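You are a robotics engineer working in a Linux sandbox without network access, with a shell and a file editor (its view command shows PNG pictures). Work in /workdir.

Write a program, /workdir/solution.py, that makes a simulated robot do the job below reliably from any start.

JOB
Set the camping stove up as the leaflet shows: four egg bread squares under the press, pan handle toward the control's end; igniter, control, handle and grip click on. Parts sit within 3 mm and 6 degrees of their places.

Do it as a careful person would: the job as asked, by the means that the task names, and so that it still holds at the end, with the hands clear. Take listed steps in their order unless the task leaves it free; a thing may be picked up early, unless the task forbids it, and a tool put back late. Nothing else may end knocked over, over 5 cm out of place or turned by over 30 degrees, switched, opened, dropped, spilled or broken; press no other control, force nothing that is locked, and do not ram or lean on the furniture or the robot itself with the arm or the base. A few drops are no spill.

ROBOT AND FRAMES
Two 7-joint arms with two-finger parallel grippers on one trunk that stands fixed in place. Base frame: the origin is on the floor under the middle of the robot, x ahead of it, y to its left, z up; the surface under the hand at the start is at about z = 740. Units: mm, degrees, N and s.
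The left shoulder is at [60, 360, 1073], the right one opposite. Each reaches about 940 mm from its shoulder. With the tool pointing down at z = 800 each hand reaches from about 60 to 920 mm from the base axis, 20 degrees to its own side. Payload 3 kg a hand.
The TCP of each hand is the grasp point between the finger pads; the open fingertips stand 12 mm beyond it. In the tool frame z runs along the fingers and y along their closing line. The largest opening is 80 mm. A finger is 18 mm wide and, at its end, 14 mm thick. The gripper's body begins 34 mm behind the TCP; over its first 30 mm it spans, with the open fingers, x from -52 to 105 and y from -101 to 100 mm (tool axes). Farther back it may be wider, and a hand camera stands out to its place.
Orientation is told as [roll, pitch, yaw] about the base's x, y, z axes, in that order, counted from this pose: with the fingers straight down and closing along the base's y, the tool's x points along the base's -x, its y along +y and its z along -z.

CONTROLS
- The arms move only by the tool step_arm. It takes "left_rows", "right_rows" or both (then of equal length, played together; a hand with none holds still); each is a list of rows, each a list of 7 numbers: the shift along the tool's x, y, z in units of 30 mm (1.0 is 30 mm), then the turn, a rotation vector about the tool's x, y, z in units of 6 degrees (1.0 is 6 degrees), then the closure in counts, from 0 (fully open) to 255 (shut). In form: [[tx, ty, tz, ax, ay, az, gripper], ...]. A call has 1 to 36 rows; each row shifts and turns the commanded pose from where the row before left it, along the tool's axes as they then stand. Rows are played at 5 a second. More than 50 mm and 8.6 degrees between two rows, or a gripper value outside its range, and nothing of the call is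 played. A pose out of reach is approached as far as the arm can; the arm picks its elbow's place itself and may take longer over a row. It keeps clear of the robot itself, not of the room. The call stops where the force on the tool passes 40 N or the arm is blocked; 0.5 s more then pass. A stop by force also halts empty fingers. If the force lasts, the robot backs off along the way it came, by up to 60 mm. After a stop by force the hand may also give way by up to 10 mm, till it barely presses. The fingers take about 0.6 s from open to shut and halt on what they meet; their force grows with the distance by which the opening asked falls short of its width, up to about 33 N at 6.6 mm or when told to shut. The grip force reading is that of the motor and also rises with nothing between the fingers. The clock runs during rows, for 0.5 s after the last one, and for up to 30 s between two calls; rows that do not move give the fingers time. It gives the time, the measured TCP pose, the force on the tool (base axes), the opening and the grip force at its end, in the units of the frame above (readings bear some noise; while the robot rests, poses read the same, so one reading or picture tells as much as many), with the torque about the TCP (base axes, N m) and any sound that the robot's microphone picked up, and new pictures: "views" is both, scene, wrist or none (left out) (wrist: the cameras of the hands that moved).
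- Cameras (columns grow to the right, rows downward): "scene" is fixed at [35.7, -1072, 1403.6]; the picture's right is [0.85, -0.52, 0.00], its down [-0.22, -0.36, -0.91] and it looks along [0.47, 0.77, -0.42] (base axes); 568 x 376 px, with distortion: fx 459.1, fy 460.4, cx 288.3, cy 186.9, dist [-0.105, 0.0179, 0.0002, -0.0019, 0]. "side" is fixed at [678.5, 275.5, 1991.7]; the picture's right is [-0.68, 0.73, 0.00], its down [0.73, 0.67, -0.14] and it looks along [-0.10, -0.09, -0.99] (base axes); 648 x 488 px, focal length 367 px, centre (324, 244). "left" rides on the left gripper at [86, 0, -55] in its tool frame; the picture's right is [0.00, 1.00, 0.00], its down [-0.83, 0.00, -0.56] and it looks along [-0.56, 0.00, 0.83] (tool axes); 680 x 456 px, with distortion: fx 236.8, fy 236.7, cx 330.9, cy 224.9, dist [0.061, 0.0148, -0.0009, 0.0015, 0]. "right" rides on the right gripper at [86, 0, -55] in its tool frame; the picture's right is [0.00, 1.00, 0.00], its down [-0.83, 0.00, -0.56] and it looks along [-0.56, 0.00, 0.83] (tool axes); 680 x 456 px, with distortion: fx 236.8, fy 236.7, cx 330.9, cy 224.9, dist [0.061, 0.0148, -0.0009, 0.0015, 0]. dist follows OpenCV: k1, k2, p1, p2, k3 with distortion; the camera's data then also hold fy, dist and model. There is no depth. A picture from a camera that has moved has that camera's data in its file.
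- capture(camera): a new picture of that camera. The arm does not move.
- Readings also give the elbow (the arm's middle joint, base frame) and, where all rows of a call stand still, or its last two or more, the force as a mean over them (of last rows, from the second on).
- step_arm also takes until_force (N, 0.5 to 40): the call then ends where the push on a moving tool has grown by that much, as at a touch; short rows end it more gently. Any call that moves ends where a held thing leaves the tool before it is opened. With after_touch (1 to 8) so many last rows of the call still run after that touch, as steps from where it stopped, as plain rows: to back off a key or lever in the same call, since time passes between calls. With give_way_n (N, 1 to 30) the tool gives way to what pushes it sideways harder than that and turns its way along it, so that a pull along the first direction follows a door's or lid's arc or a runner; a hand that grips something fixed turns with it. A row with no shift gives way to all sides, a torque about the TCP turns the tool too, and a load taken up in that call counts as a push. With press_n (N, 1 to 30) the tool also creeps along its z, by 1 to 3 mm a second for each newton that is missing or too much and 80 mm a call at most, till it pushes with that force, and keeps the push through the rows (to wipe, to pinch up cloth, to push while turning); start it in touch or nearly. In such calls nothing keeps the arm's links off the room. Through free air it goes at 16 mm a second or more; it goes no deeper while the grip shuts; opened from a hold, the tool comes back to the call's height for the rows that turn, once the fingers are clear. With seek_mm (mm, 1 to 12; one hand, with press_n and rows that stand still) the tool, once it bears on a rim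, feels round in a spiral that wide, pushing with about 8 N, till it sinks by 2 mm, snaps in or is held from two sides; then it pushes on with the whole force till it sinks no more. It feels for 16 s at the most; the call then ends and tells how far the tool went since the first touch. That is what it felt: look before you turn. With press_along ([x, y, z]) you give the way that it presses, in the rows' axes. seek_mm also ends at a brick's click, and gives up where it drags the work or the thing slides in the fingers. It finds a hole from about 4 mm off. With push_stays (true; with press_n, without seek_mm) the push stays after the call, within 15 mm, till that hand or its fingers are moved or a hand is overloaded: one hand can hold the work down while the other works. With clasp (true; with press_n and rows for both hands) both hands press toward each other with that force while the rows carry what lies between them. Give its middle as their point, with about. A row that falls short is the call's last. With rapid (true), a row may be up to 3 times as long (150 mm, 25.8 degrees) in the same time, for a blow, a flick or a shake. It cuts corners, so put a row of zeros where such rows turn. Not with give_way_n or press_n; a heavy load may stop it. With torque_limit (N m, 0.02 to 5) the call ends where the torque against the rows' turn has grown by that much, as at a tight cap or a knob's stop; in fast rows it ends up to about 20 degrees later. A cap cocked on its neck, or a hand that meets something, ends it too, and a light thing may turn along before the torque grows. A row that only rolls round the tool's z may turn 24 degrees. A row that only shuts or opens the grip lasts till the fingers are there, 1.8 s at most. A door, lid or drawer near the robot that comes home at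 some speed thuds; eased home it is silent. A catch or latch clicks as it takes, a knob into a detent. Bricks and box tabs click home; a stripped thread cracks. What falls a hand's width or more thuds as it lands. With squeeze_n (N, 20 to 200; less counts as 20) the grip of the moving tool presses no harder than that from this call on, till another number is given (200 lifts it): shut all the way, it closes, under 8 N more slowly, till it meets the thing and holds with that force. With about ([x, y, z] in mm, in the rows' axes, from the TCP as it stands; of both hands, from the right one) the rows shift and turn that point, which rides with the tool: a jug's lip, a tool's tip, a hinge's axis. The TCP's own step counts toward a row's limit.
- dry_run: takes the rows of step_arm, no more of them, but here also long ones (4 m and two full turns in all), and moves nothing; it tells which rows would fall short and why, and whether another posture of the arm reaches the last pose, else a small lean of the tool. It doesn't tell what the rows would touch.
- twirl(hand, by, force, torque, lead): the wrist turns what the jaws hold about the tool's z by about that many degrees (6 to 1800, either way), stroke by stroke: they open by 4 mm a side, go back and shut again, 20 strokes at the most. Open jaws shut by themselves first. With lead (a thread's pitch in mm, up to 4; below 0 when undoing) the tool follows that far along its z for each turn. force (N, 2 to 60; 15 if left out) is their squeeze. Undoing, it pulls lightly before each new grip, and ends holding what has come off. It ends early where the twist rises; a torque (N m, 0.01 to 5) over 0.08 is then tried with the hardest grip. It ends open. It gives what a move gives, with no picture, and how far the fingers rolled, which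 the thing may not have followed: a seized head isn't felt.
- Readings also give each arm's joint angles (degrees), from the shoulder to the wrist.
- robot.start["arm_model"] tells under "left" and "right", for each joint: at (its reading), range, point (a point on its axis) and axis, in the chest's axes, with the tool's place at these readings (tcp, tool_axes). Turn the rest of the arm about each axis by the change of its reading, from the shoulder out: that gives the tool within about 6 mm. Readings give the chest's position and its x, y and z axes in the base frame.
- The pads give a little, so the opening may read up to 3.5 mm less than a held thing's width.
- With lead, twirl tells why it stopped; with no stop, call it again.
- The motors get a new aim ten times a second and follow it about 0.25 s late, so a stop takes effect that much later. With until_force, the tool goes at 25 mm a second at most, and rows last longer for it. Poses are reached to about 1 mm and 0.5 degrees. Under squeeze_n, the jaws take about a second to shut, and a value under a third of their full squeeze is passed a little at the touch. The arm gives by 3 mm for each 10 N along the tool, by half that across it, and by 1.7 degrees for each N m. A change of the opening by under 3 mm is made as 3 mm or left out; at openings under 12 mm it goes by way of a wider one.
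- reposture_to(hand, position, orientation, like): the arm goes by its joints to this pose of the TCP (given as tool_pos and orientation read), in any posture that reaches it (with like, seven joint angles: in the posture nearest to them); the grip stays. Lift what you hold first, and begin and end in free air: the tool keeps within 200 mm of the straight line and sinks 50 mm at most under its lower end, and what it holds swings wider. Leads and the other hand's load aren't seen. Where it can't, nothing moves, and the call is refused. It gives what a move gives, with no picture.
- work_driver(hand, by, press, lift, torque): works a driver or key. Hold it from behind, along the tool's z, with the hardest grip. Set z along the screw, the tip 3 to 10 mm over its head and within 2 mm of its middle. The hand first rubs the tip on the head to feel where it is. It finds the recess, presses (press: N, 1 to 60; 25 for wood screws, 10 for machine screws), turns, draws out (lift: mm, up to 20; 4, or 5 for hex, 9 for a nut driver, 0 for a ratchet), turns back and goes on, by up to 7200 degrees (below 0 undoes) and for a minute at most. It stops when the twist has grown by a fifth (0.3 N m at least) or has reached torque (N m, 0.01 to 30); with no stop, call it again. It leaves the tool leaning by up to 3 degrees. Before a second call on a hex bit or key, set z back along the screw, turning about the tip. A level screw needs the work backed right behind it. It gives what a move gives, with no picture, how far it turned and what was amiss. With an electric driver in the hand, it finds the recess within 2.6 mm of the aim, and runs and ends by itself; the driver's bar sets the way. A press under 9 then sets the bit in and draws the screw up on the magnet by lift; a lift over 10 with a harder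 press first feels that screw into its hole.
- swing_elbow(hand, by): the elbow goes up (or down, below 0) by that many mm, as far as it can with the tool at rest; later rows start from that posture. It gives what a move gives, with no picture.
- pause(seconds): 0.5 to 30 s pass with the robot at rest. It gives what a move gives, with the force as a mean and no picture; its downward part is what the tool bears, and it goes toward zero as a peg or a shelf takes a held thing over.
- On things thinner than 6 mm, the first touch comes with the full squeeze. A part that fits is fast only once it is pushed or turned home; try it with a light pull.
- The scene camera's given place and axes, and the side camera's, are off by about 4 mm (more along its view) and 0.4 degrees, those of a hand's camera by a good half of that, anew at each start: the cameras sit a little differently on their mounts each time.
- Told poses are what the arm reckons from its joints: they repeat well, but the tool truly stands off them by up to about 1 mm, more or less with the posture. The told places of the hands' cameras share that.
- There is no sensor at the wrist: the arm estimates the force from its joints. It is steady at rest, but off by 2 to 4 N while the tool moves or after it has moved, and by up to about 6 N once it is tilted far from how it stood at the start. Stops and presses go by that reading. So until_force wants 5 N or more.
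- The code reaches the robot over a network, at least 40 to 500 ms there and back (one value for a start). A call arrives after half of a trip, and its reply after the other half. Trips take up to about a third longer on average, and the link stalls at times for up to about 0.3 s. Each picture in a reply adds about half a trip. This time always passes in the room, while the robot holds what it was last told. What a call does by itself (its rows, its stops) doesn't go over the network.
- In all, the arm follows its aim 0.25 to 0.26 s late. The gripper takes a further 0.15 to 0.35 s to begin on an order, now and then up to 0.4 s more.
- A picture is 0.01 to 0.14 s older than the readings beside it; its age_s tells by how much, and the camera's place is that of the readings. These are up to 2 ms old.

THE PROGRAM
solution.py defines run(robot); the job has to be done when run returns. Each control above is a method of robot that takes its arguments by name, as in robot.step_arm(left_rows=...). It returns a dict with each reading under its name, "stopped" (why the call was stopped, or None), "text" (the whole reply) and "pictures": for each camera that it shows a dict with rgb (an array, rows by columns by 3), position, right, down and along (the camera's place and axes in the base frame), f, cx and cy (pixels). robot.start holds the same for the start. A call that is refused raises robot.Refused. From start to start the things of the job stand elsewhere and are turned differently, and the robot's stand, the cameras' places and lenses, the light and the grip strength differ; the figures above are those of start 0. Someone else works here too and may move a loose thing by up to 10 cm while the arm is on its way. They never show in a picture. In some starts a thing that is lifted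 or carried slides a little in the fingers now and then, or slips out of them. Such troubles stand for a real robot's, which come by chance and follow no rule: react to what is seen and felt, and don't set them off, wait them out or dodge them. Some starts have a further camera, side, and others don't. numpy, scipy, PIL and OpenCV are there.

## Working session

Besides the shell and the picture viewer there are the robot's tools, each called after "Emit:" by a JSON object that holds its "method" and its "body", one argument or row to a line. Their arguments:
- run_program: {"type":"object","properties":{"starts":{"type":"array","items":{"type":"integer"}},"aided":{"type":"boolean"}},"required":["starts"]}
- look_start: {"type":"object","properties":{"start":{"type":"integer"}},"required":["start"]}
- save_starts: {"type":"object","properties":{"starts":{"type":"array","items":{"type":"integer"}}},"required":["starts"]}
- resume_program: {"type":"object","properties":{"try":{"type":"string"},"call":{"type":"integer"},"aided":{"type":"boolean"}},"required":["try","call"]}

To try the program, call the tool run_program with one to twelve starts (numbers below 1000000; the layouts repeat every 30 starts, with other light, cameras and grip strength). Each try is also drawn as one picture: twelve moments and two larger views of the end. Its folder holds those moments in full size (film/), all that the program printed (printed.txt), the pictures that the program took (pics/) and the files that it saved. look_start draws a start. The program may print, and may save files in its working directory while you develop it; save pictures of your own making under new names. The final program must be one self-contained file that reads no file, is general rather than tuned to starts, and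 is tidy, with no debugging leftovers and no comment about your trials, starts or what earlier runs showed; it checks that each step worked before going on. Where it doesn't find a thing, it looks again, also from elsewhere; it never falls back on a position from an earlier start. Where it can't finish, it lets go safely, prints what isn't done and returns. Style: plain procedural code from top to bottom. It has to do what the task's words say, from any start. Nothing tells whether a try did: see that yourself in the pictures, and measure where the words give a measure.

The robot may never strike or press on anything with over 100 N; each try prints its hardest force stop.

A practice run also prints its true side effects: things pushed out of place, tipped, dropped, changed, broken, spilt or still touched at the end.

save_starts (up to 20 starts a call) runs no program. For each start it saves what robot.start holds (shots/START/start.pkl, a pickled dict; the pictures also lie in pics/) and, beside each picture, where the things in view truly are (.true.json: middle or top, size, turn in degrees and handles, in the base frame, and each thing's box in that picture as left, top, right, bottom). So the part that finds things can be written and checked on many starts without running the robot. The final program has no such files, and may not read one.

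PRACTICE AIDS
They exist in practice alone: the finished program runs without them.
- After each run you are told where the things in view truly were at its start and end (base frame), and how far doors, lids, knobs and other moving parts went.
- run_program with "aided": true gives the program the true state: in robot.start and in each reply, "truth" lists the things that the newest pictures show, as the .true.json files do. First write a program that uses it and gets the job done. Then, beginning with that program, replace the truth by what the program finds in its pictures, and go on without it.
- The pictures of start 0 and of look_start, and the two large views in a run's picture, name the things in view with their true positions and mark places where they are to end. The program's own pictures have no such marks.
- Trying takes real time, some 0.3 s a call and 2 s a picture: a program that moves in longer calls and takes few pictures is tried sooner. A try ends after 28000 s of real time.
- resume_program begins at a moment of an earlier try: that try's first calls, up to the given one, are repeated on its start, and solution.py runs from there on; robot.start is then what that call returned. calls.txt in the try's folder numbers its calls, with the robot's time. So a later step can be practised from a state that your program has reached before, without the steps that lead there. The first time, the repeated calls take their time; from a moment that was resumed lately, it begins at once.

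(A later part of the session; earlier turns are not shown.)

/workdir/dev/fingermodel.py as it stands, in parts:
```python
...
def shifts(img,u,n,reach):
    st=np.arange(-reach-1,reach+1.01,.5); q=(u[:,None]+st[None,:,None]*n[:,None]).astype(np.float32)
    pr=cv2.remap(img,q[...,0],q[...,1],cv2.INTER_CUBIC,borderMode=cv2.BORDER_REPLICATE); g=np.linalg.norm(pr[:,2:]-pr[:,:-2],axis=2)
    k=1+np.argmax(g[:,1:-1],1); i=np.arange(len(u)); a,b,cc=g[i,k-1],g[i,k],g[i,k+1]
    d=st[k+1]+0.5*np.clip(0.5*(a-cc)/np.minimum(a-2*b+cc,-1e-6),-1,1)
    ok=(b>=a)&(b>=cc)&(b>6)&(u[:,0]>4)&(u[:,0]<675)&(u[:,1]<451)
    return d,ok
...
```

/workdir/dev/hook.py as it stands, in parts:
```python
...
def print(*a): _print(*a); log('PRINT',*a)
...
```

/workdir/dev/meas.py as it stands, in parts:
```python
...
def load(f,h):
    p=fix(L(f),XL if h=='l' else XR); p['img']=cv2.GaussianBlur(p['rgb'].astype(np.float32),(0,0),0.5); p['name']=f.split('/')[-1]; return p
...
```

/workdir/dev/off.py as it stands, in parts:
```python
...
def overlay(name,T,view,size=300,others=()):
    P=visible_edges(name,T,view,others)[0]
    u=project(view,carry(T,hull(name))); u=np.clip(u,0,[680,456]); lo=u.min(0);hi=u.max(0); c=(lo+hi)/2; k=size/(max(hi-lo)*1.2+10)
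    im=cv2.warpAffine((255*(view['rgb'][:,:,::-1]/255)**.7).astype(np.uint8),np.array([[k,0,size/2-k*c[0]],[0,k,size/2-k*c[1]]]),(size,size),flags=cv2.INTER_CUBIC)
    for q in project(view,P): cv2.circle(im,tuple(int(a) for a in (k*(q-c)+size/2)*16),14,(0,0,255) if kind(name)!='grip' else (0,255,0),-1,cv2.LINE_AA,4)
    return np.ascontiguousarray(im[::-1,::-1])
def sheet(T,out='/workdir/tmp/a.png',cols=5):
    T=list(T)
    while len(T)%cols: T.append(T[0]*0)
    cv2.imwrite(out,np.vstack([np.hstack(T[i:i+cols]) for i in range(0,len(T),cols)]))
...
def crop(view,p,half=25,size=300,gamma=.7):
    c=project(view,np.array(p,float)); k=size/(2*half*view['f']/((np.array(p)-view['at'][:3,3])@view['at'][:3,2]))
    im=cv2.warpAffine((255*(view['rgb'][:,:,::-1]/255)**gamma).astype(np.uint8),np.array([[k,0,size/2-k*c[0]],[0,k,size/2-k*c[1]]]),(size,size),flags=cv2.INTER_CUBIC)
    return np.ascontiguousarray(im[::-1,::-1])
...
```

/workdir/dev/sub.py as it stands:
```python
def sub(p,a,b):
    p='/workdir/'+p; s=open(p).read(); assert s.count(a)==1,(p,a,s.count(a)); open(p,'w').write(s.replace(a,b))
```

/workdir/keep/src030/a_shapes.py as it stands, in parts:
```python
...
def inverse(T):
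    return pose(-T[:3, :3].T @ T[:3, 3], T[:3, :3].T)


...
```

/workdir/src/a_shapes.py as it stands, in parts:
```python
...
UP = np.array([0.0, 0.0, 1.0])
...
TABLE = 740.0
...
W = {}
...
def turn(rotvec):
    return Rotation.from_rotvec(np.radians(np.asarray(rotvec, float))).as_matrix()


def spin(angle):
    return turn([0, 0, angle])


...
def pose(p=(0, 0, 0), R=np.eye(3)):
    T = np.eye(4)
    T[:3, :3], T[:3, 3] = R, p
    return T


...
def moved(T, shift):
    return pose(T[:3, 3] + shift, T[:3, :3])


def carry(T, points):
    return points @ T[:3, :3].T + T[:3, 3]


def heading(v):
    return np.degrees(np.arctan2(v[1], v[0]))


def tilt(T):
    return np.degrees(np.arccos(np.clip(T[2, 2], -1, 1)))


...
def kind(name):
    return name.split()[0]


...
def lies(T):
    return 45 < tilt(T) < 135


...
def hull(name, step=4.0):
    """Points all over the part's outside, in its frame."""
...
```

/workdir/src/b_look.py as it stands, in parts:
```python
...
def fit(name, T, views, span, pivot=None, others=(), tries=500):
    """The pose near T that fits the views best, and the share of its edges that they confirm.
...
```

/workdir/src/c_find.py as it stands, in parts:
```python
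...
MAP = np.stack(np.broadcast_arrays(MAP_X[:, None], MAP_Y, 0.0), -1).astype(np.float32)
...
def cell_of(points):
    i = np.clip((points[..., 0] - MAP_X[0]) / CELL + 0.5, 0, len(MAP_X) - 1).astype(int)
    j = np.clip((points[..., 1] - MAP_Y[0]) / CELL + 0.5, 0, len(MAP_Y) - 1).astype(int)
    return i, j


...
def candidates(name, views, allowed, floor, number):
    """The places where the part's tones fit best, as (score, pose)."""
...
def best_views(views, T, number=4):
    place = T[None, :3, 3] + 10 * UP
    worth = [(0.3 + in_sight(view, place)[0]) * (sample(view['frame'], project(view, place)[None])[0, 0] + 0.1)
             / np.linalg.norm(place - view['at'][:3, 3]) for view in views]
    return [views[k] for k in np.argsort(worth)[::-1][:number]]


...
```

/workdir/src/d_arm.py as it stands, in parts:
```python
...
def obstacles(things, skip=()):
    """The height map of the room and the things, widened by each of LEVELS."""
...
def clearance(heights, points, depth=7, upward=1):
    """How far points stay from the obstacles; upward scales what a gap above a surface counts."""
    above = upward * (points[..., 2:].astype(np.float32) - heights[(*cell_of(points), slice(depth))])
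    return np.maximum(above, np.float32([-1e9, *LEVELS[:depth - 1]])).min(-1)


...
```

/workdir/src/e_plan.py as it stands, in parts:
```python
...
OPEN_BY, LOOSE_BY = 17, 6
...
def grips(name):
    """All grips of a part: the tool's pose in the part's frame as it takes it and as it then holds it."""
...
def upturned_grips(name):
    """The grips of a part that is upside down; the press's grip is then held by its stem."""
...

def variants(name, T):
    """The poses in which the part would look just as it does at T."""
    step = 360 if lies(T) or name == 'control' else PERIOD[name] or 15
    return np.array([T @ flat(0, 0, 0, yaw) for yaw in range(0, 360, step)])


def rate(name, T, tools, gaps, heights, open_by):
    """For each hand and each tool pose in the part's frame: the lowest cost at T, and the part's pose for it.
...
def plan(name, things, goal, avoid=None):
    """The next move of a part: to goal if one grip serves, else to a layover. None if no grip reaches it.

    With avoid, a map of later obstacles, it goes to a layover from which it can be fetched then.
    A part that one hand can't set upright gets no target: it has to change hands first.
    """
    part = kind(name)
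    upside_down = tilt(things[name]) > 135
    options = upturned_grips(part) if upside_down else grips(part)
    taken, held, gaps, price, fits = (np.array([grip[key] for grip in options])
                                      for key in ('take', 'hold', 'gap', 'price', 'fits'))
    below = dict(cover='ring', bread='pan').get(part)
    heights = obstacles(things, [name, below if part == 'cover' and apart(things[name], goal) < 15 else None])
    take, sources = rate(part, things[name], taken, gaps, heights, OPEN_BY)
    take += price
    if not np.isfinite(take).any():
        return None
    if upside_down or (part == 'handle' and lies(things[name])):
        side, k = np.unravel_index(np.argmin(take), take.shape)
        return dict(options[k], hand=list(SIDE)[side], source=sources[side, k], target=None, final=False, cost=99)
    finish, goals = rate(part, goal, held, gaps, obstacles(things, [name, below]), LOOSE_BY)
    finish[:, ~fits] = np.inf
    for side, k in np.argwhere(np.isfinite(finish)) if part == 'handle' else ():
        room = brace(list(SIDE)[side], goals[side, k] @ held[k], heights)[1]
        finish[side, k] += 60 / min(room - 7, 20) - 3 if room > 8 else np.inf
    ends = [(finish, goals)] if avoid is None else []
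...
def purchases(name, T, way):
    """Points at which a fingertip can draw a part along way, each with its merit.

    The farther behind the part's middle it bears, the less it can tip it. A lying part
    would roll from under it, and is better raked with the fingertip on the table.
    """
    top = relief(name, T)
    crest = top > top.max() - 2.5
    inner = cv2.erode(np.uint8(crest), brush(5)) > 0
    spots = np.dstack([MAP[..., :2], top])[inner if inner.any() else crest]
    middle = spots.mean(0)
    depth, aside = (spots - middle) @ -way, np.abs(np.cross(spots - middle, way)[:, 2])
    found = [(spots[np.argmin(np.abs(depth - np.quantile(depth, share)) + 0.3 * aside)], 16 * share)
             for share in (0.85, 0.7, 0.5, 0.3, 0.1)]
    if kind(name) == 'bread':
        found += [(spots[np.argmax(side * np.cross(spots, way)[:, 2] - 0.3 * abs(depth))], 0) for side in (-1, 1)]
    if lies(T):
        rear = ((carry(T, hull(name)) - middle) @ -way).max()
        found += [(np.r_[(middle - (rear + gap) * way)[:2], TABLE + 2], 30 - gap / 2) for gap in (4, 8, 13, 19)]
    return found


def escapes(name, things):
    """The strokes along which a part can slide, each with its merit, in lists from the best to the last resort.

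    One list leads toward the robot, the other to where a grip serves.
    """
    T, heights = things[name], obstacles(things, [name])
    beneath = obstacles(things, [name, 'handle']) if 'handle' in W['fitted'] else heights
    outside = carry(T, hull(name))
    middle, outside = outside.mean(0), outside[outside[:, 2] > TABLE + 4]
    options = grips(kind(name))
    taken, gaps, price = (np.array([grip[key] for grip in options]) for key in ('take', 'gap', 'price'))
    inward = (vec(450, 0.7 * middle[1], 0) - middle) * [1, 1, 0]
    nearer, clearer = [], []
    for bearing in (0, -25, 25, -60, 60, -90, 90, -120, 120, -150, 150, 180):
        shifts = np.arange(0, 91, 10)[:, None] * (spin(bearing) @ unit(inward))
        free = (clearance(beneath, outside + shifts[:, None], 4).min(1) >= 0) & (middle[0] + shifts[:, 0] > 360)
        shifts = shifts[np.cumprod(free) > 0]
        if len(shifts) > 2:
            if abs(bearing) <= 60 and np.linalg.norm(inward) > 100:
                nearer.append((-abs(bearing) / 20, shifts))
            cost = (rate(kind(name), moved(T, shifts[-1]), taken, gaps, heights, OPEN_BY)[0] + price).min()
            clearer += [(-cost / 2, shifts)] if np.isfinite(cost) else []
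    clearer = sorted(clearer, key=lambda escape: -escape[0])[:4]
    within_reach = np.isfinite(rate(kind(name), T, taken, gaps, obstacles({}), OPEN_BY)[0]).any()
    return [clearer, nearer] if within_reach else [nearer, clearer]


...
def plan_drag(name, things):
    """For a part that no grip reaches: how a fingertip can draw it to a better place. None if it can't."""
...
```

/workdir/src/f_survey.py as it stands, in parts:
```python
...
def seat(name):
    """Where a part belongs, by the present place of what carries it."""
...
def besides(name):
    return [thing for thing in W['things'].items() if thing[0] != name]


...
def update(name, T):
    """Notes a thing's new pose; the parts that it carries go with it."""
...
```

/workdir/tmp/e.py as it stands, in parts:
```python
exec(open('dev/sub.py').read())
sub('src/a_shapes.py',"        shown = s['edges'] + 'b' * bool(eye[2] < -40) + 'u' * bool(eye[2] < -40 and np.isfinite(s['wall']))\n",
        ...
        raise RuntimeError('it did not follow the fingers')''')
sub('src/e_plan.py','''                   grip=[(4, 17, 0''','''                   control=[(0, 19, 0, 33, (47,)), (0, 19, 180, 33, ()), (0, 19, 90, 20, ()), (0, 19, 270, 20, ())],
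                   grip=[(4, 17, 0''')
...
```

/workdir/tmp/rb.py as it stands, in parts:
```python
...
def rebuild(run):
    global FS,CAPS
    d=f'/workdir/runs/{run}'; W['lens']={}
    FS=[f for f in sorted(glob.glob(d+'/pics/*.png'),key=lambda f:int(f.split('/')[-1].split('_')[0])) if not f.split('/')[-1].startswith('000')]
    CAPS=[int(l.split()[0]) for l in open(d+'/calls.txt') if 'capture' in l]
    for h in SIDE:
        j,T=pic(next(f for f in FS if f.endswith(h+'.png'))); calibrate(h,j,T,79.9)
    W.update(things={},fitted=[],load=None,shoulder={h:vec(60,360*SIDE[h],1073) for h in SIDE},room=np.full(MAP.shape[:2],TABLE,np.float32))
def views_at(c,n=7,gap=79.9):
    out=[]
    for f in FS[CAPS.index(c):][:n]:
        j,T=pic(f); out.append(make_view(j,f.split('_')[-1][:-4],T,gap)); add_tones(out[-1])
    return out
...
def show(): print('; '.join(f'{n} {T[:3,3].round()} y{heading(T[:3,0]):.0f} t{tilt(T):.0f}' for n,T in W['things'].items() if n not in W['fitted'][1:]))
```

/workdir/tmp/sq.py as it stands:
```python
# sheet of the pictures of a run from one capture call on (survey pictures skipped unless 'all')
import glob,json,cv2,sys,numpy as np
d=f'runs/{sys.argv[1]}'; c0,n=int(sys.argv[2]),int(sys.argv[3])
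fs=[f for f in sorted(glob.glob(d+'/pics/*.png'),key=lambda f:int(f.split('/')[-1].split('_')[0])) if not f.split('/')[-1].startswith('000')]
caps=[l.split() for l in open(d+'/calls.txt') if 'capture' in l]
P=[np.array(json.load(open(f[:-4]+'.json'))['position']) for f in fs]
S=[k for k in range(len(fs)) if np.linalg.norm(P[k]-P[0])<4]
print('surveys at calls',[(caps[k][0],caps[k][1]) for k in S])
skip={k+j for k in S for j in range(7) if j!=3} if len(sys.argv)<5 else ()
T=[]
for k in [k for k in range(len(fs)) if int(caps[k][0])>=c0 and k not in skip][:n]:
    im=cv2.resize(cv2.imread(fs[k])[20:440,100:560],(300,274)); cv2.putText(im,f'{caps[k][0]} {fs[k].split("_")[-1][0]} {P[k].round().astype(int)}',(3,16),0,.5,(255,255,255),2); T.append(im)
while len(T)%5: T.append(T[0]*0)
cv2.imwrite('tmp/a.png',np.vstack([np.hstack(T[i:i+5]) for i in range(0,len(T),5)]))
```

```bash
cd /workdir; cat > tmp/e1.py <<'E'
exec(open('dev/sub.py').read())
sub('src/e_plan.py','''def variants(name, T):''','''def grips_at(name, T):
    return upturned_grips(kind(name)) if tilt(T) > 135 else grips(kind(name))


def variants(name, T):''')
sub('src/e_plan.py','''    upside_down = tilt(things[name]) > 135
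    options = upturned_grips(part) if upside_down else grips(part)
''','''    options = grips_at(name, things[name])
''')
sub('src/e_plan.py','''    if upside_down or (part == 'handle' and lies(things[name])):''','''    if tilt(things[name]) > (45 if part == 'handle' else 135):''')
sub('src/e_plan.py','''    options = grips(kind(name))
    taken, gaps, price''','''    options = grips_at(name, T)
    taken, gaps, price''')
sub('src/e_plan.py','''    The farther behind the part's middle it bears, the less it can tip it. A lying part
    would roll from under it, and is better raked with the fingertip on the table.''','''    The farther behind the part's middle it bears, the less it can tip it. A fallen part would
    roll or tip from under it, and is better raked with the fingertip on the table.''')
sub('src/e_plan.py','''    if lies(T):
        rear =''','''    if tilt(T) > 45:
        rear =''')
E
python3 tmp/e1.py; cat > tmp/t65.py <<'E'
exec(open('tmp/rb.py').read())
rebuild('054_start65'); W.update(pickle.load(open('tmp/054_start65.pkl','rb'))); show()
t=time.time()
print(plan('grip',W['things'],seat('grip')),time.time()-t)
for ways in escapes('grip',W['things']): print([(round(m,1),s[-1].round()) for m,s in ways])
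s=plan_drag('grip',W['things']); print(s,time.time()-t)
E
python3 tmp/t65.py; cat src/d_arm.py | sed -n 1,280p
```

```text
stove [527.  65. 740.] y166 t0; grip [641. -34. 766.] y0 t180
None 0.08581900596618652
[]
[]
None 0.40500831604003906
# ---------------------------------------------------------------- reach and clearance

UPPER_ARM, FOREARM, ELBOW_KINK, WRIST_OFFSET, TOOL_LENGTH = 326.6, 392.8, np.radians(12.1), 88.0, 206.9
LEVELS = vec(0, 2.5, 5, 7.5, 12.5, 20, 32.5, 50, 65, 80)

# Balls that hold the hand (tool x, y, z, radius), and the radii of those along the arm.
HAND_BALLS = np.array([(0, y, -64, 40) for y in (-72, -36, 0, 36, 72)]
                      + [(-34, 0, -62, 26), (92, 0, -60, 26), (55, 0, -82, 24), (0, -18, -10, 26), (0, 18, -10, 26)]
                      + [(0, 0, -135, 50), (0, 0, -175, 50), (60, 0, -140, 32)], float)
ARM_RADII = vec(50, 65, 65, 65, 65, 65, 80)


def dot(a, b):
    return (a * b).sum(-1, keepdims=True)


def spread(T, points):
    """The points under each of the poses T."""
    return points @ T[:, :3, :3].transpose(0, 2, 1) + T[:, None, :3, 3]


def posture(hand, T):
    """For tool poses, elbow up: the margin to the arm's limits, the last joint's angle and balls along the arm."""
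    shoulder, z = W['shoulder'][hand], T[:, :3, 2]
    hub = T[:, :3, 3] - TOOL_LENGTH * z
    axis = unit(unit((hub - shoulder) * [1, 1, 0]) - 0.6 * UP)
    for _ in range(10):
        outward = unit(axis - dot(axis, z) * z)
        wrist = hub - WRIST_OFFSET * outward
        span = np.linalg.norm(wrist - shoulder, axis=1, keepdims=True)
        level = unit((wrist - shoulder) * [1, 1, 0])
        bend = np.arccos(np.clip((FOREARM ** 2 + span ** 2 - UPPER_ARM ** 2) / (2 * FOREARM * span), -1, 1))
        slope = np.arcsin((wrist - shoulder)[:, 2:] / span) - bend
        axis = unit(axis + np.cos(slope - ELBOW_KINK) * level + np.sin(slope - ELBOW_KINK) * UP)
    forearm = FOREARM * (np.cos(slope) * level + np.sin(slope) * UP)
    hinge = unit(np.cross(axis, z))
    twist, flex = (np.degrees(np.arccos(np.clip(c, -1, 1))) for c in (dot(hinge, np.cross(UP, level)), dot(axis, z)))
    roll = SIDE[hand] * np.degrees(np.arctan2(-dot(outward, T[:, :3, 1]), -dot(outward, T[:, :3, 0])))
    roll = wrap(roll + 45) - 45
    margin = np.hstack([UPPER_ARM + FOREARM - 2 - span, span - 230, 110 - twist, flex - 16, 160 - flex,
                        158 - abs(roll + 45)]).min(1)
    links = [hub - 20 * z, wrist - 60 * hinge, wrist + 60 * hinge] + [wrist - f * forearm for f in (0.2, 0.45, 0.7, 1)]
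    return margin, roll[:, 0], np.stack(links, 1)


def arm_balls(hand, T):
    centres = np.concatenate([spread(T, HAND_BALLS[:, :3]), posture(hand, T)[2]], 1)
    return centres, np.r_[HAND_BALLS[:, 3], ARM_RADII]


def arms_apart(hand, T, other):
    """How far the arm at each of the poses T stays from the other arm, whose tool is at other."""
    (mine, radii), (others, _) = arm_balls(hand, T), arm_balls(partner(hand), other[None])
    return (np.linalg.norm(mine[:, :, None] - others[0], axis=-1) - radii[:, None] - radii).min((1, 2))


def box_skin(box, step):
    axes = [np.linspace(lo, hi, int(np.ceil((hi - lo) / step)) + 1) for lo, hi in box]
    points = np.array(list(itertools.product(*axes)))
    return points[((points == points.min(0)) | (points == points.max(0))).any(1) & (points[:, 2] > points[:, 2].min())]


def body_points():
    shell = box_skin(((-20, 20), (-102, 102), (-106, -34)), 10)
    shell[:, 0] *= 1 + 0.6 * ramp(shell[:, 2], -34, -75)
    shell = shell[(shell[:, 2] > -62) | (np.abs(shell[:, 1]) > 95) | (shell[:, 2] < -95)]
    wrist = [loop(disc(45, 0, 0), z, 0, 18)[0] for z in (-110, -135, -160, -185)]
    return np.vstack([shell, *wrist, box_skin(((-52, -28), (-13, 13), (-84, -43)), 10),
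                      box_skin(((75, 109), (-12, 12), (-80, -48)), 10),
                      box_skin(((28, 75), (-8, 8), (-90, -72)), 18), box_skin(((45, 90), (-25, 25), (-170, -118)), 26)])


def finger_points(narrow, wide):
    """Points on the space that the fingers sweep between two openings."""
    one = np.vstack([box_skin((x, (narrow / 2 + y[0], wide / 2 + y[1]), z), 6 if z[1] > 0 else 11)
                     for x, y, z in FINGER_BOXES])
    return np.vstack([one, one * [1, -1, 1]])


BODY = body_points()


def obstacles(things, skip=()):
    """The height map of the room and the things, widened by each of LEVELS."""
    top = W['room']
    for name, T in things.items():
        if name not in skip:
            top = np.maximum(top, relief(name, T))
    maps = [top]
    for k in range(1, len(LEVELS)):
        maps.append(cv2.dilate(top, brush(LEVELS[k])) if LEVELS[k] < 25
                    else cv2.dilate(maps[-1], brush(LEVELS[k] - LEVELS[k - 1])))
    return np.dstack(maps)


def clearance(heights, points, depth=7, upward=1):
    """How far points stay from the obstacles; upward scales what a gap above a surface counts."""
    above = upward * (points[..., 2:].astype(np.float32) - heights[(*cell_of(points), slice(depth))])
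    return np.maximum(above, np.float32([-1e9, *LEVELS[:depth - 1]])).min(-1)


def rooms(hand, T, heights, fingers, strain=0):
    """For each tool pose: the margins of the joints, the arm's links, the hand's body and the fingers."""
    result = np.full((len(T), 4), -1.0)
    result[:, 0], _, links = posture(hand, T)
    result[:, 1] = (clearance(heights, links, len(LEVELS)) - ARM_RADII).min(1)
    for part in np.array_split(np.flatnonzero((result[:, :2] >= -strain).all(1)), len(T) // 200 + 1):
        result[part, 2] = clearance(heights, spread(T[part], BODY)).min(1)
        result[part, 3] = clearance(heights, spread(T[part], fingers), 6, 3).min(1)
    return result


# ---------------------------------------------------------------- moving

def partner(hand):
    return 'left' if hand == 'right' else 'right'


def tool(hand):
    angles = W['last'][hand + '_orientation']
    return pose(W['last'][hand + '_tool_pos'], Rotation.from_euler('xyz', angles, degrees=True).as_matrix() @ DOWN)


def opening(hand):
    return W['last'][hand + '_finger_gap']


def state_of(hand, T):
    """A tool pose as position, lean and yaw, with the yaw wound the way that the last joint allows."""
    axis = np.cross(-UP, T[:3, 2])
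    lean = unit(axis) * np.degrees(np.arctan2(np.linalg.norm(axis), -T[2, 2]))
    yaw = heading((turn(-lean) @ T[:3, :3] @ DOWN)[:, 0])
    near = SIDE[hand] * posture(hand, T[None])[1][0] + heading(T[:3, 3] - W['shoulder'][hand])
    return np.r_[T[:3, 3], lean[:2], near + wrap(yaw - near)]


def poses_of(states):
    T = np.tile(np.eye(4), (len(states), 1, 1))
    T[:, :3, :3] = turn(np.c_[states[:, 3:5], 0 * states[:, 5]]) @ turn(states[:, 5:] * UP) @ DOWN
    T[:, :3, 3] = states[:, :3]
    return T


def between(states, pace):
    """Evenly spaced states through the given ones, one for each row."""
    steps = [states[0][None]]
    for a, b in zip(states, states[1:]):
        n = int(np.ceil(max(np.linalg.norm((b - a)[:3]) / pace, np.linalg.norm((b - a)[3:]) / 7.5)))
        steps.append(np.linspace(a, b, n + 1)[1:])
    return np.vstack(steps)


def command(control, **arguments):
    try:
        W['last'] = W['last'] | dict(heard=None) | getattr(W['robot'], control)(**arguments)
    except W['robot'].Refused as refusal:
        raise RuntimeError(f'{control} was refused: {refusal}')


def send(hand, rows, **options):
    """Plays rows and returns why the arm stopped, if it did."""
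    for k in range(0, len(rows), 36):
        batch = [[*map(float, row), W['closure'][hand]] for row in rows[k:k + 36]]
        command('step_arm', **{hand + '_rows': batch}, **options)
        W['clicked'] |= 'snap' in str(W['last'].get('heard'))
        if W['last']['stopped']:
            return W['last']['stopped']
    return None


def follow(hand, states, pace=28, **options):
    states = between([state_of(hand, tool(hand)), *states], pace)
    T = poses_of(states)
    steps = inverse(T[:-1]) @ T[1:]
    if not len(steps):
        return None
    turns = Rotation.from_matrix(steps[:, :3, :3]).as_rotvec(degrees=True)
    stop = send(hand, np.vstack([np.c_[steps[:, :3, 3] / 30, turns / 6], np.zeros(6)]), **options)
    if stop and 'left the tool' in stop:
        # A soft or sliding part sets this stop off too, so the camera has the last word.
        if W['load']:
            rest(hand, 4)
            check_load(look(W['load']['hand']))
        reached = np.argmin(np.linalg.norm(states - state_of(hand, tool(hand)), axis=1))
        return follow(hand, states[min(reached + 1, len(states) - 1):], 1.1 * pace, **options)
    if stop and 'until_force' not in options:
        raise RuntimeError(f'the {hand} arm was stopped: {stop}')
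    return stop


def move(hand, *stops, pace=28, **options):
    """Moves the tool in straight lines through the given poses."""
    return follow(hand, [state_of(hand, T) for T in stops], pace, **options)


def rest(hand, rows=1, **options):
    return send(hand, np.zeros((rows, 6)), **options)


def set_gap(hand, gap):
    W['closure'][hand] = int(round(255 * (1 - min(gap, 80) / 80)))
    rest(hand)


def lift_elbow(hand):
    """Turning the tool swings the elbow aside, out of the space that was found free for it."""
    links = posture(hand, tool(hand)[None])[2][0]
    if np.linalg.norm(W['last'][hand + '_elbow'] - links[-1]) > 35:
        command('swing_elbow', hand=hand, by=100)
    like = list(W['last'][hand + '_joint angles'])
    if abs(like[2]) > 14 and tool(hand)[2, 3] > 950:
        like[0], like[2] = float(-SIDE[hand] * heading(links[3] - W['shoulder'][hand])), 0.0
        with contextlib.suppress(RuntimeError):
            command('reposture_to', hand=hand, position=list(W['last'][hand + '_tool_pos']),
                    orientation=list(W['last'][hand + '_orientation']), like=like)


def routes(hand, start, end):
    """Ways from one state to another, the plainest first: up, across and down."""
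    middle = (start + end) / 2
    home = vec(560, 140 * SIDE[hand], 0, 0, 0, 0)
    low, high = sorted((start[2], end[2]))
    levels = min(high, max(low, 1010)) + vec(0, 30, 70, -30, -60, 120, -90, 180, -120, -150)
    for z in [*levels[levels >= low], low]:
        a, b = (np.r_[s[:2], z, s[3:]] for s in (start, end))
        yield [a, b]
        for pull in (0, 0.5, 1):
            spot = np.r_[middle[:2] + pull * (home - middle)[:2], z, 0, 0]
            yield [a, np.r_[spot, middle[5]], b]
            yield [a, np.r_[spot, start[5]], np.r_[spot, end[5]], b]
        for share in (0.2, 0.4):
            yield from ([a, b + share * (a - b)], [a + share * (b - a), b])


def room_along(hand, states, heights, load):
    """The least room along a way. What is tight at one of its ends is put up with near that end."""
    T = poses_of(states)
    room = np.c_[rooms(hand, T, heights, finger_points(opening(hand), opening(hand)), 30),
                 arms_apart(hand, T, tool(partner(hand))), clearance(heights, spread(T, load)).min(1)]
    near = np.linalg.norm(states[:, None, :2] - states[[0, -1], :2], axis=-1) < 60
    room[(near[..., None] & (room[:, None] >= room[[0, -1]] - [2, 0, 1, 1, 1, 1])).any(1)] = 99
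    return room[:, 2:].min() if room[:, 0].min() > -2 and room[:, 1].min() >= 0 else 0


def travel(hand, target, load=np.zeros((1, 3))):
    """Takes the tool to target along a way that is free for the arm, the hand and the points load."""
    start, end = state_of(hand, tool(hand)), state_of(hand, target)
    heights = obstacles(W['things'])
    best, best_room = None, 0
    for way in routes(hand, start, end):
        room = room_along(hand, between([start, *way, end], 15), heights, load)
        if room > best_room:
            best, best_room = way, room
        if best_room >= 20:
            break
    if best_room < 5:
        raise RuntimeError(f'there is no free way for the {hand} hand')
    states = between([start, *best, end], 27)[1:]
    for part in np.array_split(states, len(states) // 11 + 1):
        follow(hand, part)
        lift_elbow(hand)


def parking(hand):
    return pose((400, 370 * SIDE[hand], 1150), attitude())


def park(hand):
    if np.linalg.norm(tool(hand) - parking(hand)) > 20:
        travel(hand, parking(hand))


def get_ready(hand, gap):
    park(partner(hand))
    set_gap(hand, gap)


def look(hand):
    command('capture', camera=hand)
    return make_view(W['last']['pictures'][hand], hand, tool(hand), opening(hand))
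```

```bash
cd /workdir; python3 tmp/sq.py 054_start72 205 15 all; sed -n '210,236p' runs/054_start72/calls.txt | cut -c1-200; cat runs/054_start72/printed.txt | head -30
```

```text
surveys at calls [('6', '11.0'), ('232', '487.5'), ('289', '621.0'), ('352', '762.7'), ('407', '892.5'), ('467', '1027.7'), ('523', '1159.7'), ('588', '1303.2'), ('645', '1438.9'), ('706', '1580.2'), ('761', '1708.7'), ('817', '1840.5'), ('872', '1969.5'), ('926', '2094.6'), ('981', '2222.2'), ('1038', '2354.7'), ('1093', '2482.8')]
210 447.4 s step_arm
211 449.3 s step_arm
212 449.8 s capture
213 451.5 s step_arm
214 454.2 s step_arm
215 455.8 s swing_elbow
216 458.6 s step_arm
217 459.0 s capture
218 461.0 s step_arm
219 463.8 s step_arm
220 465.2 s step_arm
221 467.2 s step_arm
222 467.7 s capture
223 470.9 s step_arm
224 474.1 s step_arm
225 475.8 s step_arm
226 476.2 s capture
227 477.8 s step_arm
228 479.5 s step_arm
229 481.5 s step_arm
230 484.4 s step_arm
231 487.1 s step_arm
232 487.5 s capture
233 490.7 s step_arm
234 491.1 s capture
235 494.6 s step_arm
236 495.0 s capture
pan: it is no longer in the hand
pan: the fingers met something on their way down
pan: it is no longer in the hand
pan: it is no longer where it was
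pan: it is no longer where it was
pan: it is no longer where it was
pan: the fingers met something on their way down
pan: it is no longer where it was
pan: it is no longer where it was
pan: it is no longer where it was
pan: it is no longer where it was
pan: it is no longer where it was
pan: it is no longer where it was
pan: the right arm was stopped: stopped in row 10 (right hand): the force on the tool passed its limit at 53 N (the readings are from after the stop); the commanded pose is now the measured one
pan: it is no longer where it was
pan: the right arm was stopped: stopped in row 10 (right hand): the force on the tool passed its limit at 55 N (the readings are from after the stop); the commanded pose is now the measured one
Not done: pan, handle, bread 1, bread 2, bread 3, bread 4, press, grip
```

View /workdir/tmp/a.png

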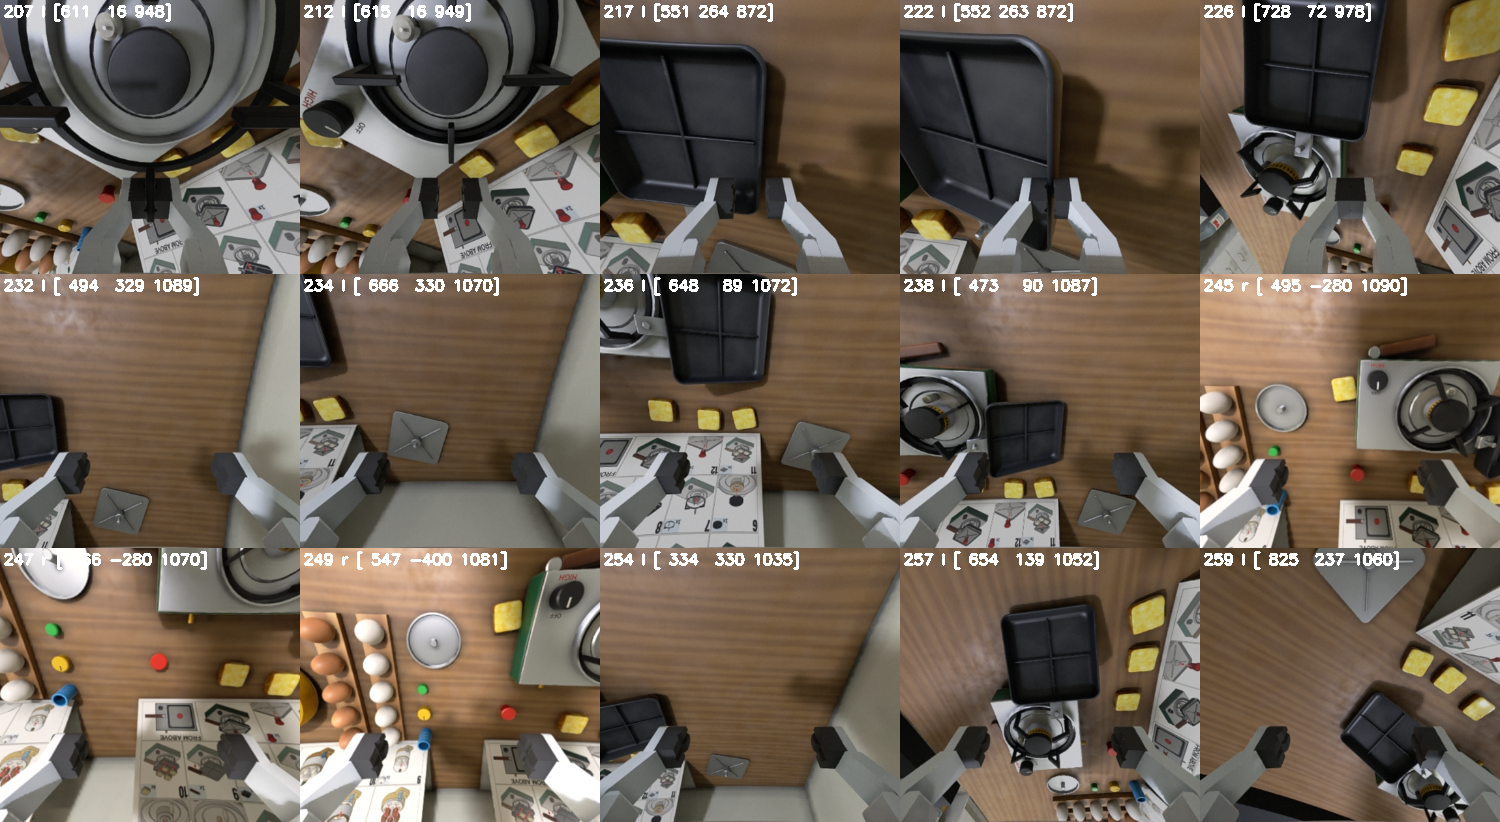

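```bash
cd /workdir; cat > tmp/t65.py <<'E'
exec(open('tmp/rb.py').read())
rebuild('054_start65'); W.update(pickle.load(open('tmp/054_start65.pkl','rb'))); show()
name='grip'; things=W['things']
T, heights = things[name], obstacles(things, [name])
beneath = obstacles(things, [name, 'handle'])
outside = carry(T, hull(name))
print(clearance(beneath,outside,4).min(), inverse(things['stove'])@T)
options=grips_at(name,T); taken, gaps, price = (np.array([grip[key] for grip in options]) for key in ('take', 'gap', 'price'))
for dx in range(-90,91,30):
    print(dx,[round(float((rate('grip', moved(T, (dx,dy,0)), taken, gaps, heights, OPEN_BY)[0] + price).min()),1) for dy in range(-90,91,30)], [int(clearance(beneath,outside+(dx,dy,0),4).min()) for dy in range(-90,91,30)])
vs=views_at(502)
top=beneath[...,0]; im=cv2.applyColorMap(np.uint8(np.clip((top-740)*1.8,0,255)),cv2.COLORMAP_VIRIDIS)
for p in outside: i,j=cell_of(p); im[i,j]=(0,0,255)
im=cv2.resize(im[80:300,200:440][::-1,::-1],(460,420),interpolation=cv2.INTER_NEAREST)
sheet([im]+[cv2.resize(crop(v,T[:3,3],90,460),(460,420)) for v in best_views(vs,T,2)],cols=3)
E
python3 tmp/t65.py
```

```text
stove [527.  65. 740.] y166 t0; grip [641. -34. 766.] y0 t180
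-57.5 [[  -0.97   -0.24   -0.   -134.36]
 [  -0.24    0.97    0.     68.78]
 [   0.      0.     -1.     26.  ]
 [   0.      0.      0.      1.  ]]
-90 [1.1, 4.7, 11.5, inf, inf, inf, inf] [0, 0, 0, -135, -135, -135, -150]
-60 [0.9, 3.0, 14.9, inf, inf, inf, inf] [0, 0, 0, -135, -135, -135, -150]
-30 [0.9, 2.5, inf, inf, inf, inf, inf] [0, 0, -55, -135, -135, -135, -135]
0 [0.6, 1.2, 7.4, inf, inf, inf, inf] [0, 0, 0, -57, -132, -135, -135]
30 [0.5, 0.2, 1.9, 3.5, 5.4, 13.4, 13.4] [0, 0, 0, 0, 0, 0, 0]
60 [0.3, 0.3, 0.2, 0.1, 1.0, 1.7, 1.9] [0, 0, 0, 0, 0, 0, 0]
90 [0.2, 0.2, 0.1, 0.1, 0.1, 0.2, 1.1] [0, 0, 0, 0, 0, 0, 0]
```

View /workdir/tmp/a.png

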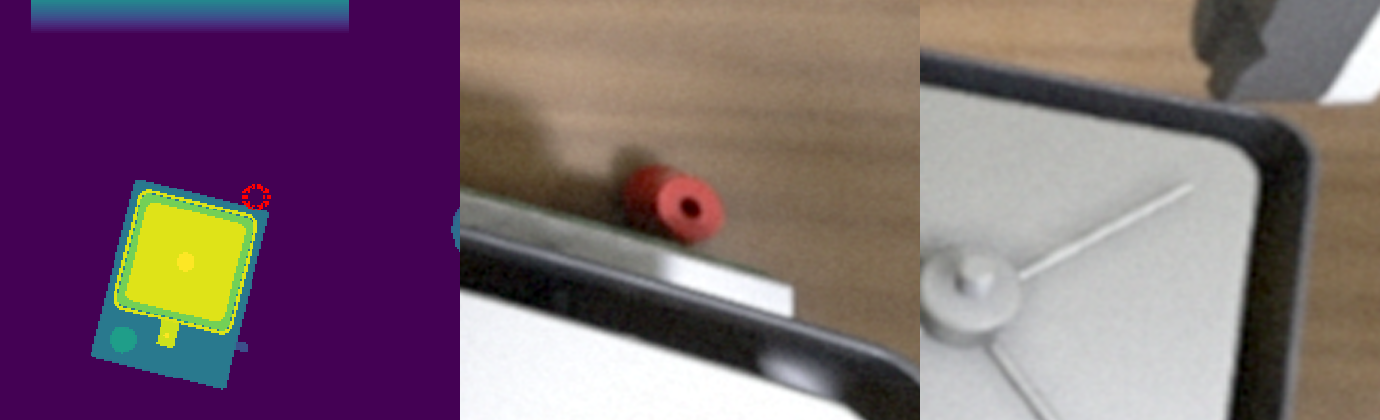

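```bash
cd /workdir; cat > tmp/e2.py <<'E'
exec(open('dev/sub.py').read())
sub('src/e_plan.py','''    middle, outside = outside.mean(0), outside[outside[:, 2] > TABLE + 4]
''','''    middle, outside = outside.mean(0), outside[(outside[:, 2] > TABLE + 4) & (clearance(beneath, outside, 4) >= 0)]
''')
sub('src/e_plan.py','''        free = (clearance(beneath, outside + shifts[:, None], 4).min(1) >= 0) & (middle[0] + shifts[:, 0] > 360)''','''        free = (clearance(beneath, outside + shifts[:, None], 4) >= 0).all(1) & (middle[0] + shifts[:, 0] > 360)''')
E
python3 tmp/e2.py; cat > tmp/t65.py <<'E'
exec(open('tmp/rb.py').read())
rebuild('054_start65'); W.update(pickle.load(open('tmp/054_start65.pkl','rb'))); show()
t=time.time()
for ways in escapes('grip',W['things']): print([(round(m,1),s[-1].round()) for m,s in ways])
s=plan_drag('grip',W['things']); print(s,time.time()-t)
E
python3 tmp/t65.py
```

```text
stove [527.  65. 740.] y166 t0; grip [641. -34. 766.] y0 t180
[(np.float64(-0.1), array([90., -5.,  0.])), (np.float64(-0.1), array([80., 41.,  0.])), (np.float64(-0.1), array([ 75., -49.,   0.])), (np.float64(-0.2), array([ 41., -80.,   0.]))]
[]
{'merit': np.float64(21.397990005771863), 'hand': 'right', 'gap': 0, 'start': array([[  0.43,  -0.87,  -0.24, 651.52],
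       [ -0.73,  -0.49,   0.47, -27.  ],
       [ -0.53,  -0.03,  -0.85, 781.35],
       [  0.  ,   0.  ,   0.  ,   1.  ]]), 'shift': array([ 40.72, -80.26,   0.  ])} 13.547504425048828
```

```bash
cd /workdir; cat > tmp/t72.py <<'E'
exec(open('tmp/rb.py').read())
rebuild('054_start72'); W.update(pickle.load(open('tmp/054_start72.pkl','rb'))); show(); print(W['fitted'],W['fallen'])
vs=views_at(232,7); name='pan'; others=besides(name)
T0=W['things'].pop('pan'); print(fit(name,T0,best_views(vs,T0),(6,6,0,0,0,9),others=others)[1])
t=time.time()
allowed=(W['walls']<=TABLE)&(MAP[...,0]>300)
C=[c for fl in (10,50,100) for c in candidates(name,vs,allowed,TABLE+fl,2)]
for s,T in C: print(round(s,2),T[:3,3],heading(T[:3,0]))
print(time.time()-t)
res=[]
for s,T in C[:1]+C[2:3]:
  for way in range(0,360,45):
    G=pose(T[:3,3],turn(20*spin(way)[0])@T[:3,:3]); G=moved(G,max(0,TABLE-carry(G,hull(name))[:,2].min())*UP)
    M,sup=fit(name,G,best_views(vs,G),(25,25,20,14,14,12),others=others,tries=3000); 
    M2,sup2=fit(name,M,best_views(vs,G),(8,8,8,5,5,5),others=others,tries=500); res.append((sup2,M2))
    print(way,round(sup,2),round(sup2,2),M2[:3,3].round(),round(tilt(M2)),round(heading(M2[:3,0])),round(carry(M2,hull(name))[:,2].min()),round(time.time()-t,1))
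M=max(res,key=lambda r:r[0])[1]
sheet([overlay(name,M,v,360,others) for v in best_views(vs,M)]+[overlay('stand',W['things']['stand'],v,360,[]) for v in best_views(vs,W['things']['stand'])],cols=4)
E
python3 tmp/t72.py
```

```text
stove [ 583. -149.  740.] y-92 t0; press [898. 246. 740.] y74 t0; bread 1 [808.  73. 740.] y10 t0; bread 2 [811.  -7. 740.] y-4 t0; bread 3 [ 790. -108.  740.] y-5 t0; bread 4 [ 550. -295.  740.] y7 t0; grip [ 758. -266.  740.] y0 t0; handle [ 478. -235.  740.] y100 t0; pan [647.  45. 740.] y-93 t0
['stove', 'igniter', 'control', 'bowl', 'base', 'ring', 'cover', 'stand'] {'grip', 'pan', 'igniter'}
0.4132135780990017
0.48 [647.5  40.  750. ] -84.00000000000003
0.38 [655.   -7.5 750. ] -84.00000000000003
0.64 [640.   37.5 790. ] -90.00000000000001
0.45 [637.5 -10.  790. ] -96.00000000000001
0.64 [622.5  45.  840. ] -84.00000000000003
0.45 [625.   -2.5 840. ] -174.00000000000003
4.325179100036621
0 0.36 0.36 [635.  32. 765.] 13 -85 742 4.7
45 0.37 0.45 [639.  34. 757.] 1 -92 756 4.9
90 0.45 0.55 [636.  32. 764.] 17 -92 742 5.1
135 0.67 0.69 [636.  33. 769.] 23 -93 740 5.3
180 0.68 0.68 [636.  33. 770.] 23 -93 740 5.5
225 0.68 0.69 [636.  33. 770.] 23 -93 740 5.7
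270 0.5 0.48 [634.  32. 762.] 12 -91 741 5.9
315 0.41 0.43 [634.  33. 766.] 16 -90 742 6.1
0 0.31 0.35 [632.  41. 777.] 6 -90 766 6.3
45 0.38 0.4 [639.  40. 770.] 4 -91 764 6.6
90 0.37 0.46 [638.  39. 774.] 15 -93 752 6.8
135 0.59 0.65 [636.  33. 770.] 22 -93 741 7.0
180 0.6 0.65 [636.  33. 770.] 23 -93 741 7.2
225 0.55 0.65 [636.  33. 770.] 22 -93 742 7.4
270 0.43 0.5 [630.  39. 784.] 20 -90 751 7.6
315 0.33 0.34 [640.  41. 770.] 6 -92 762 7.8
```

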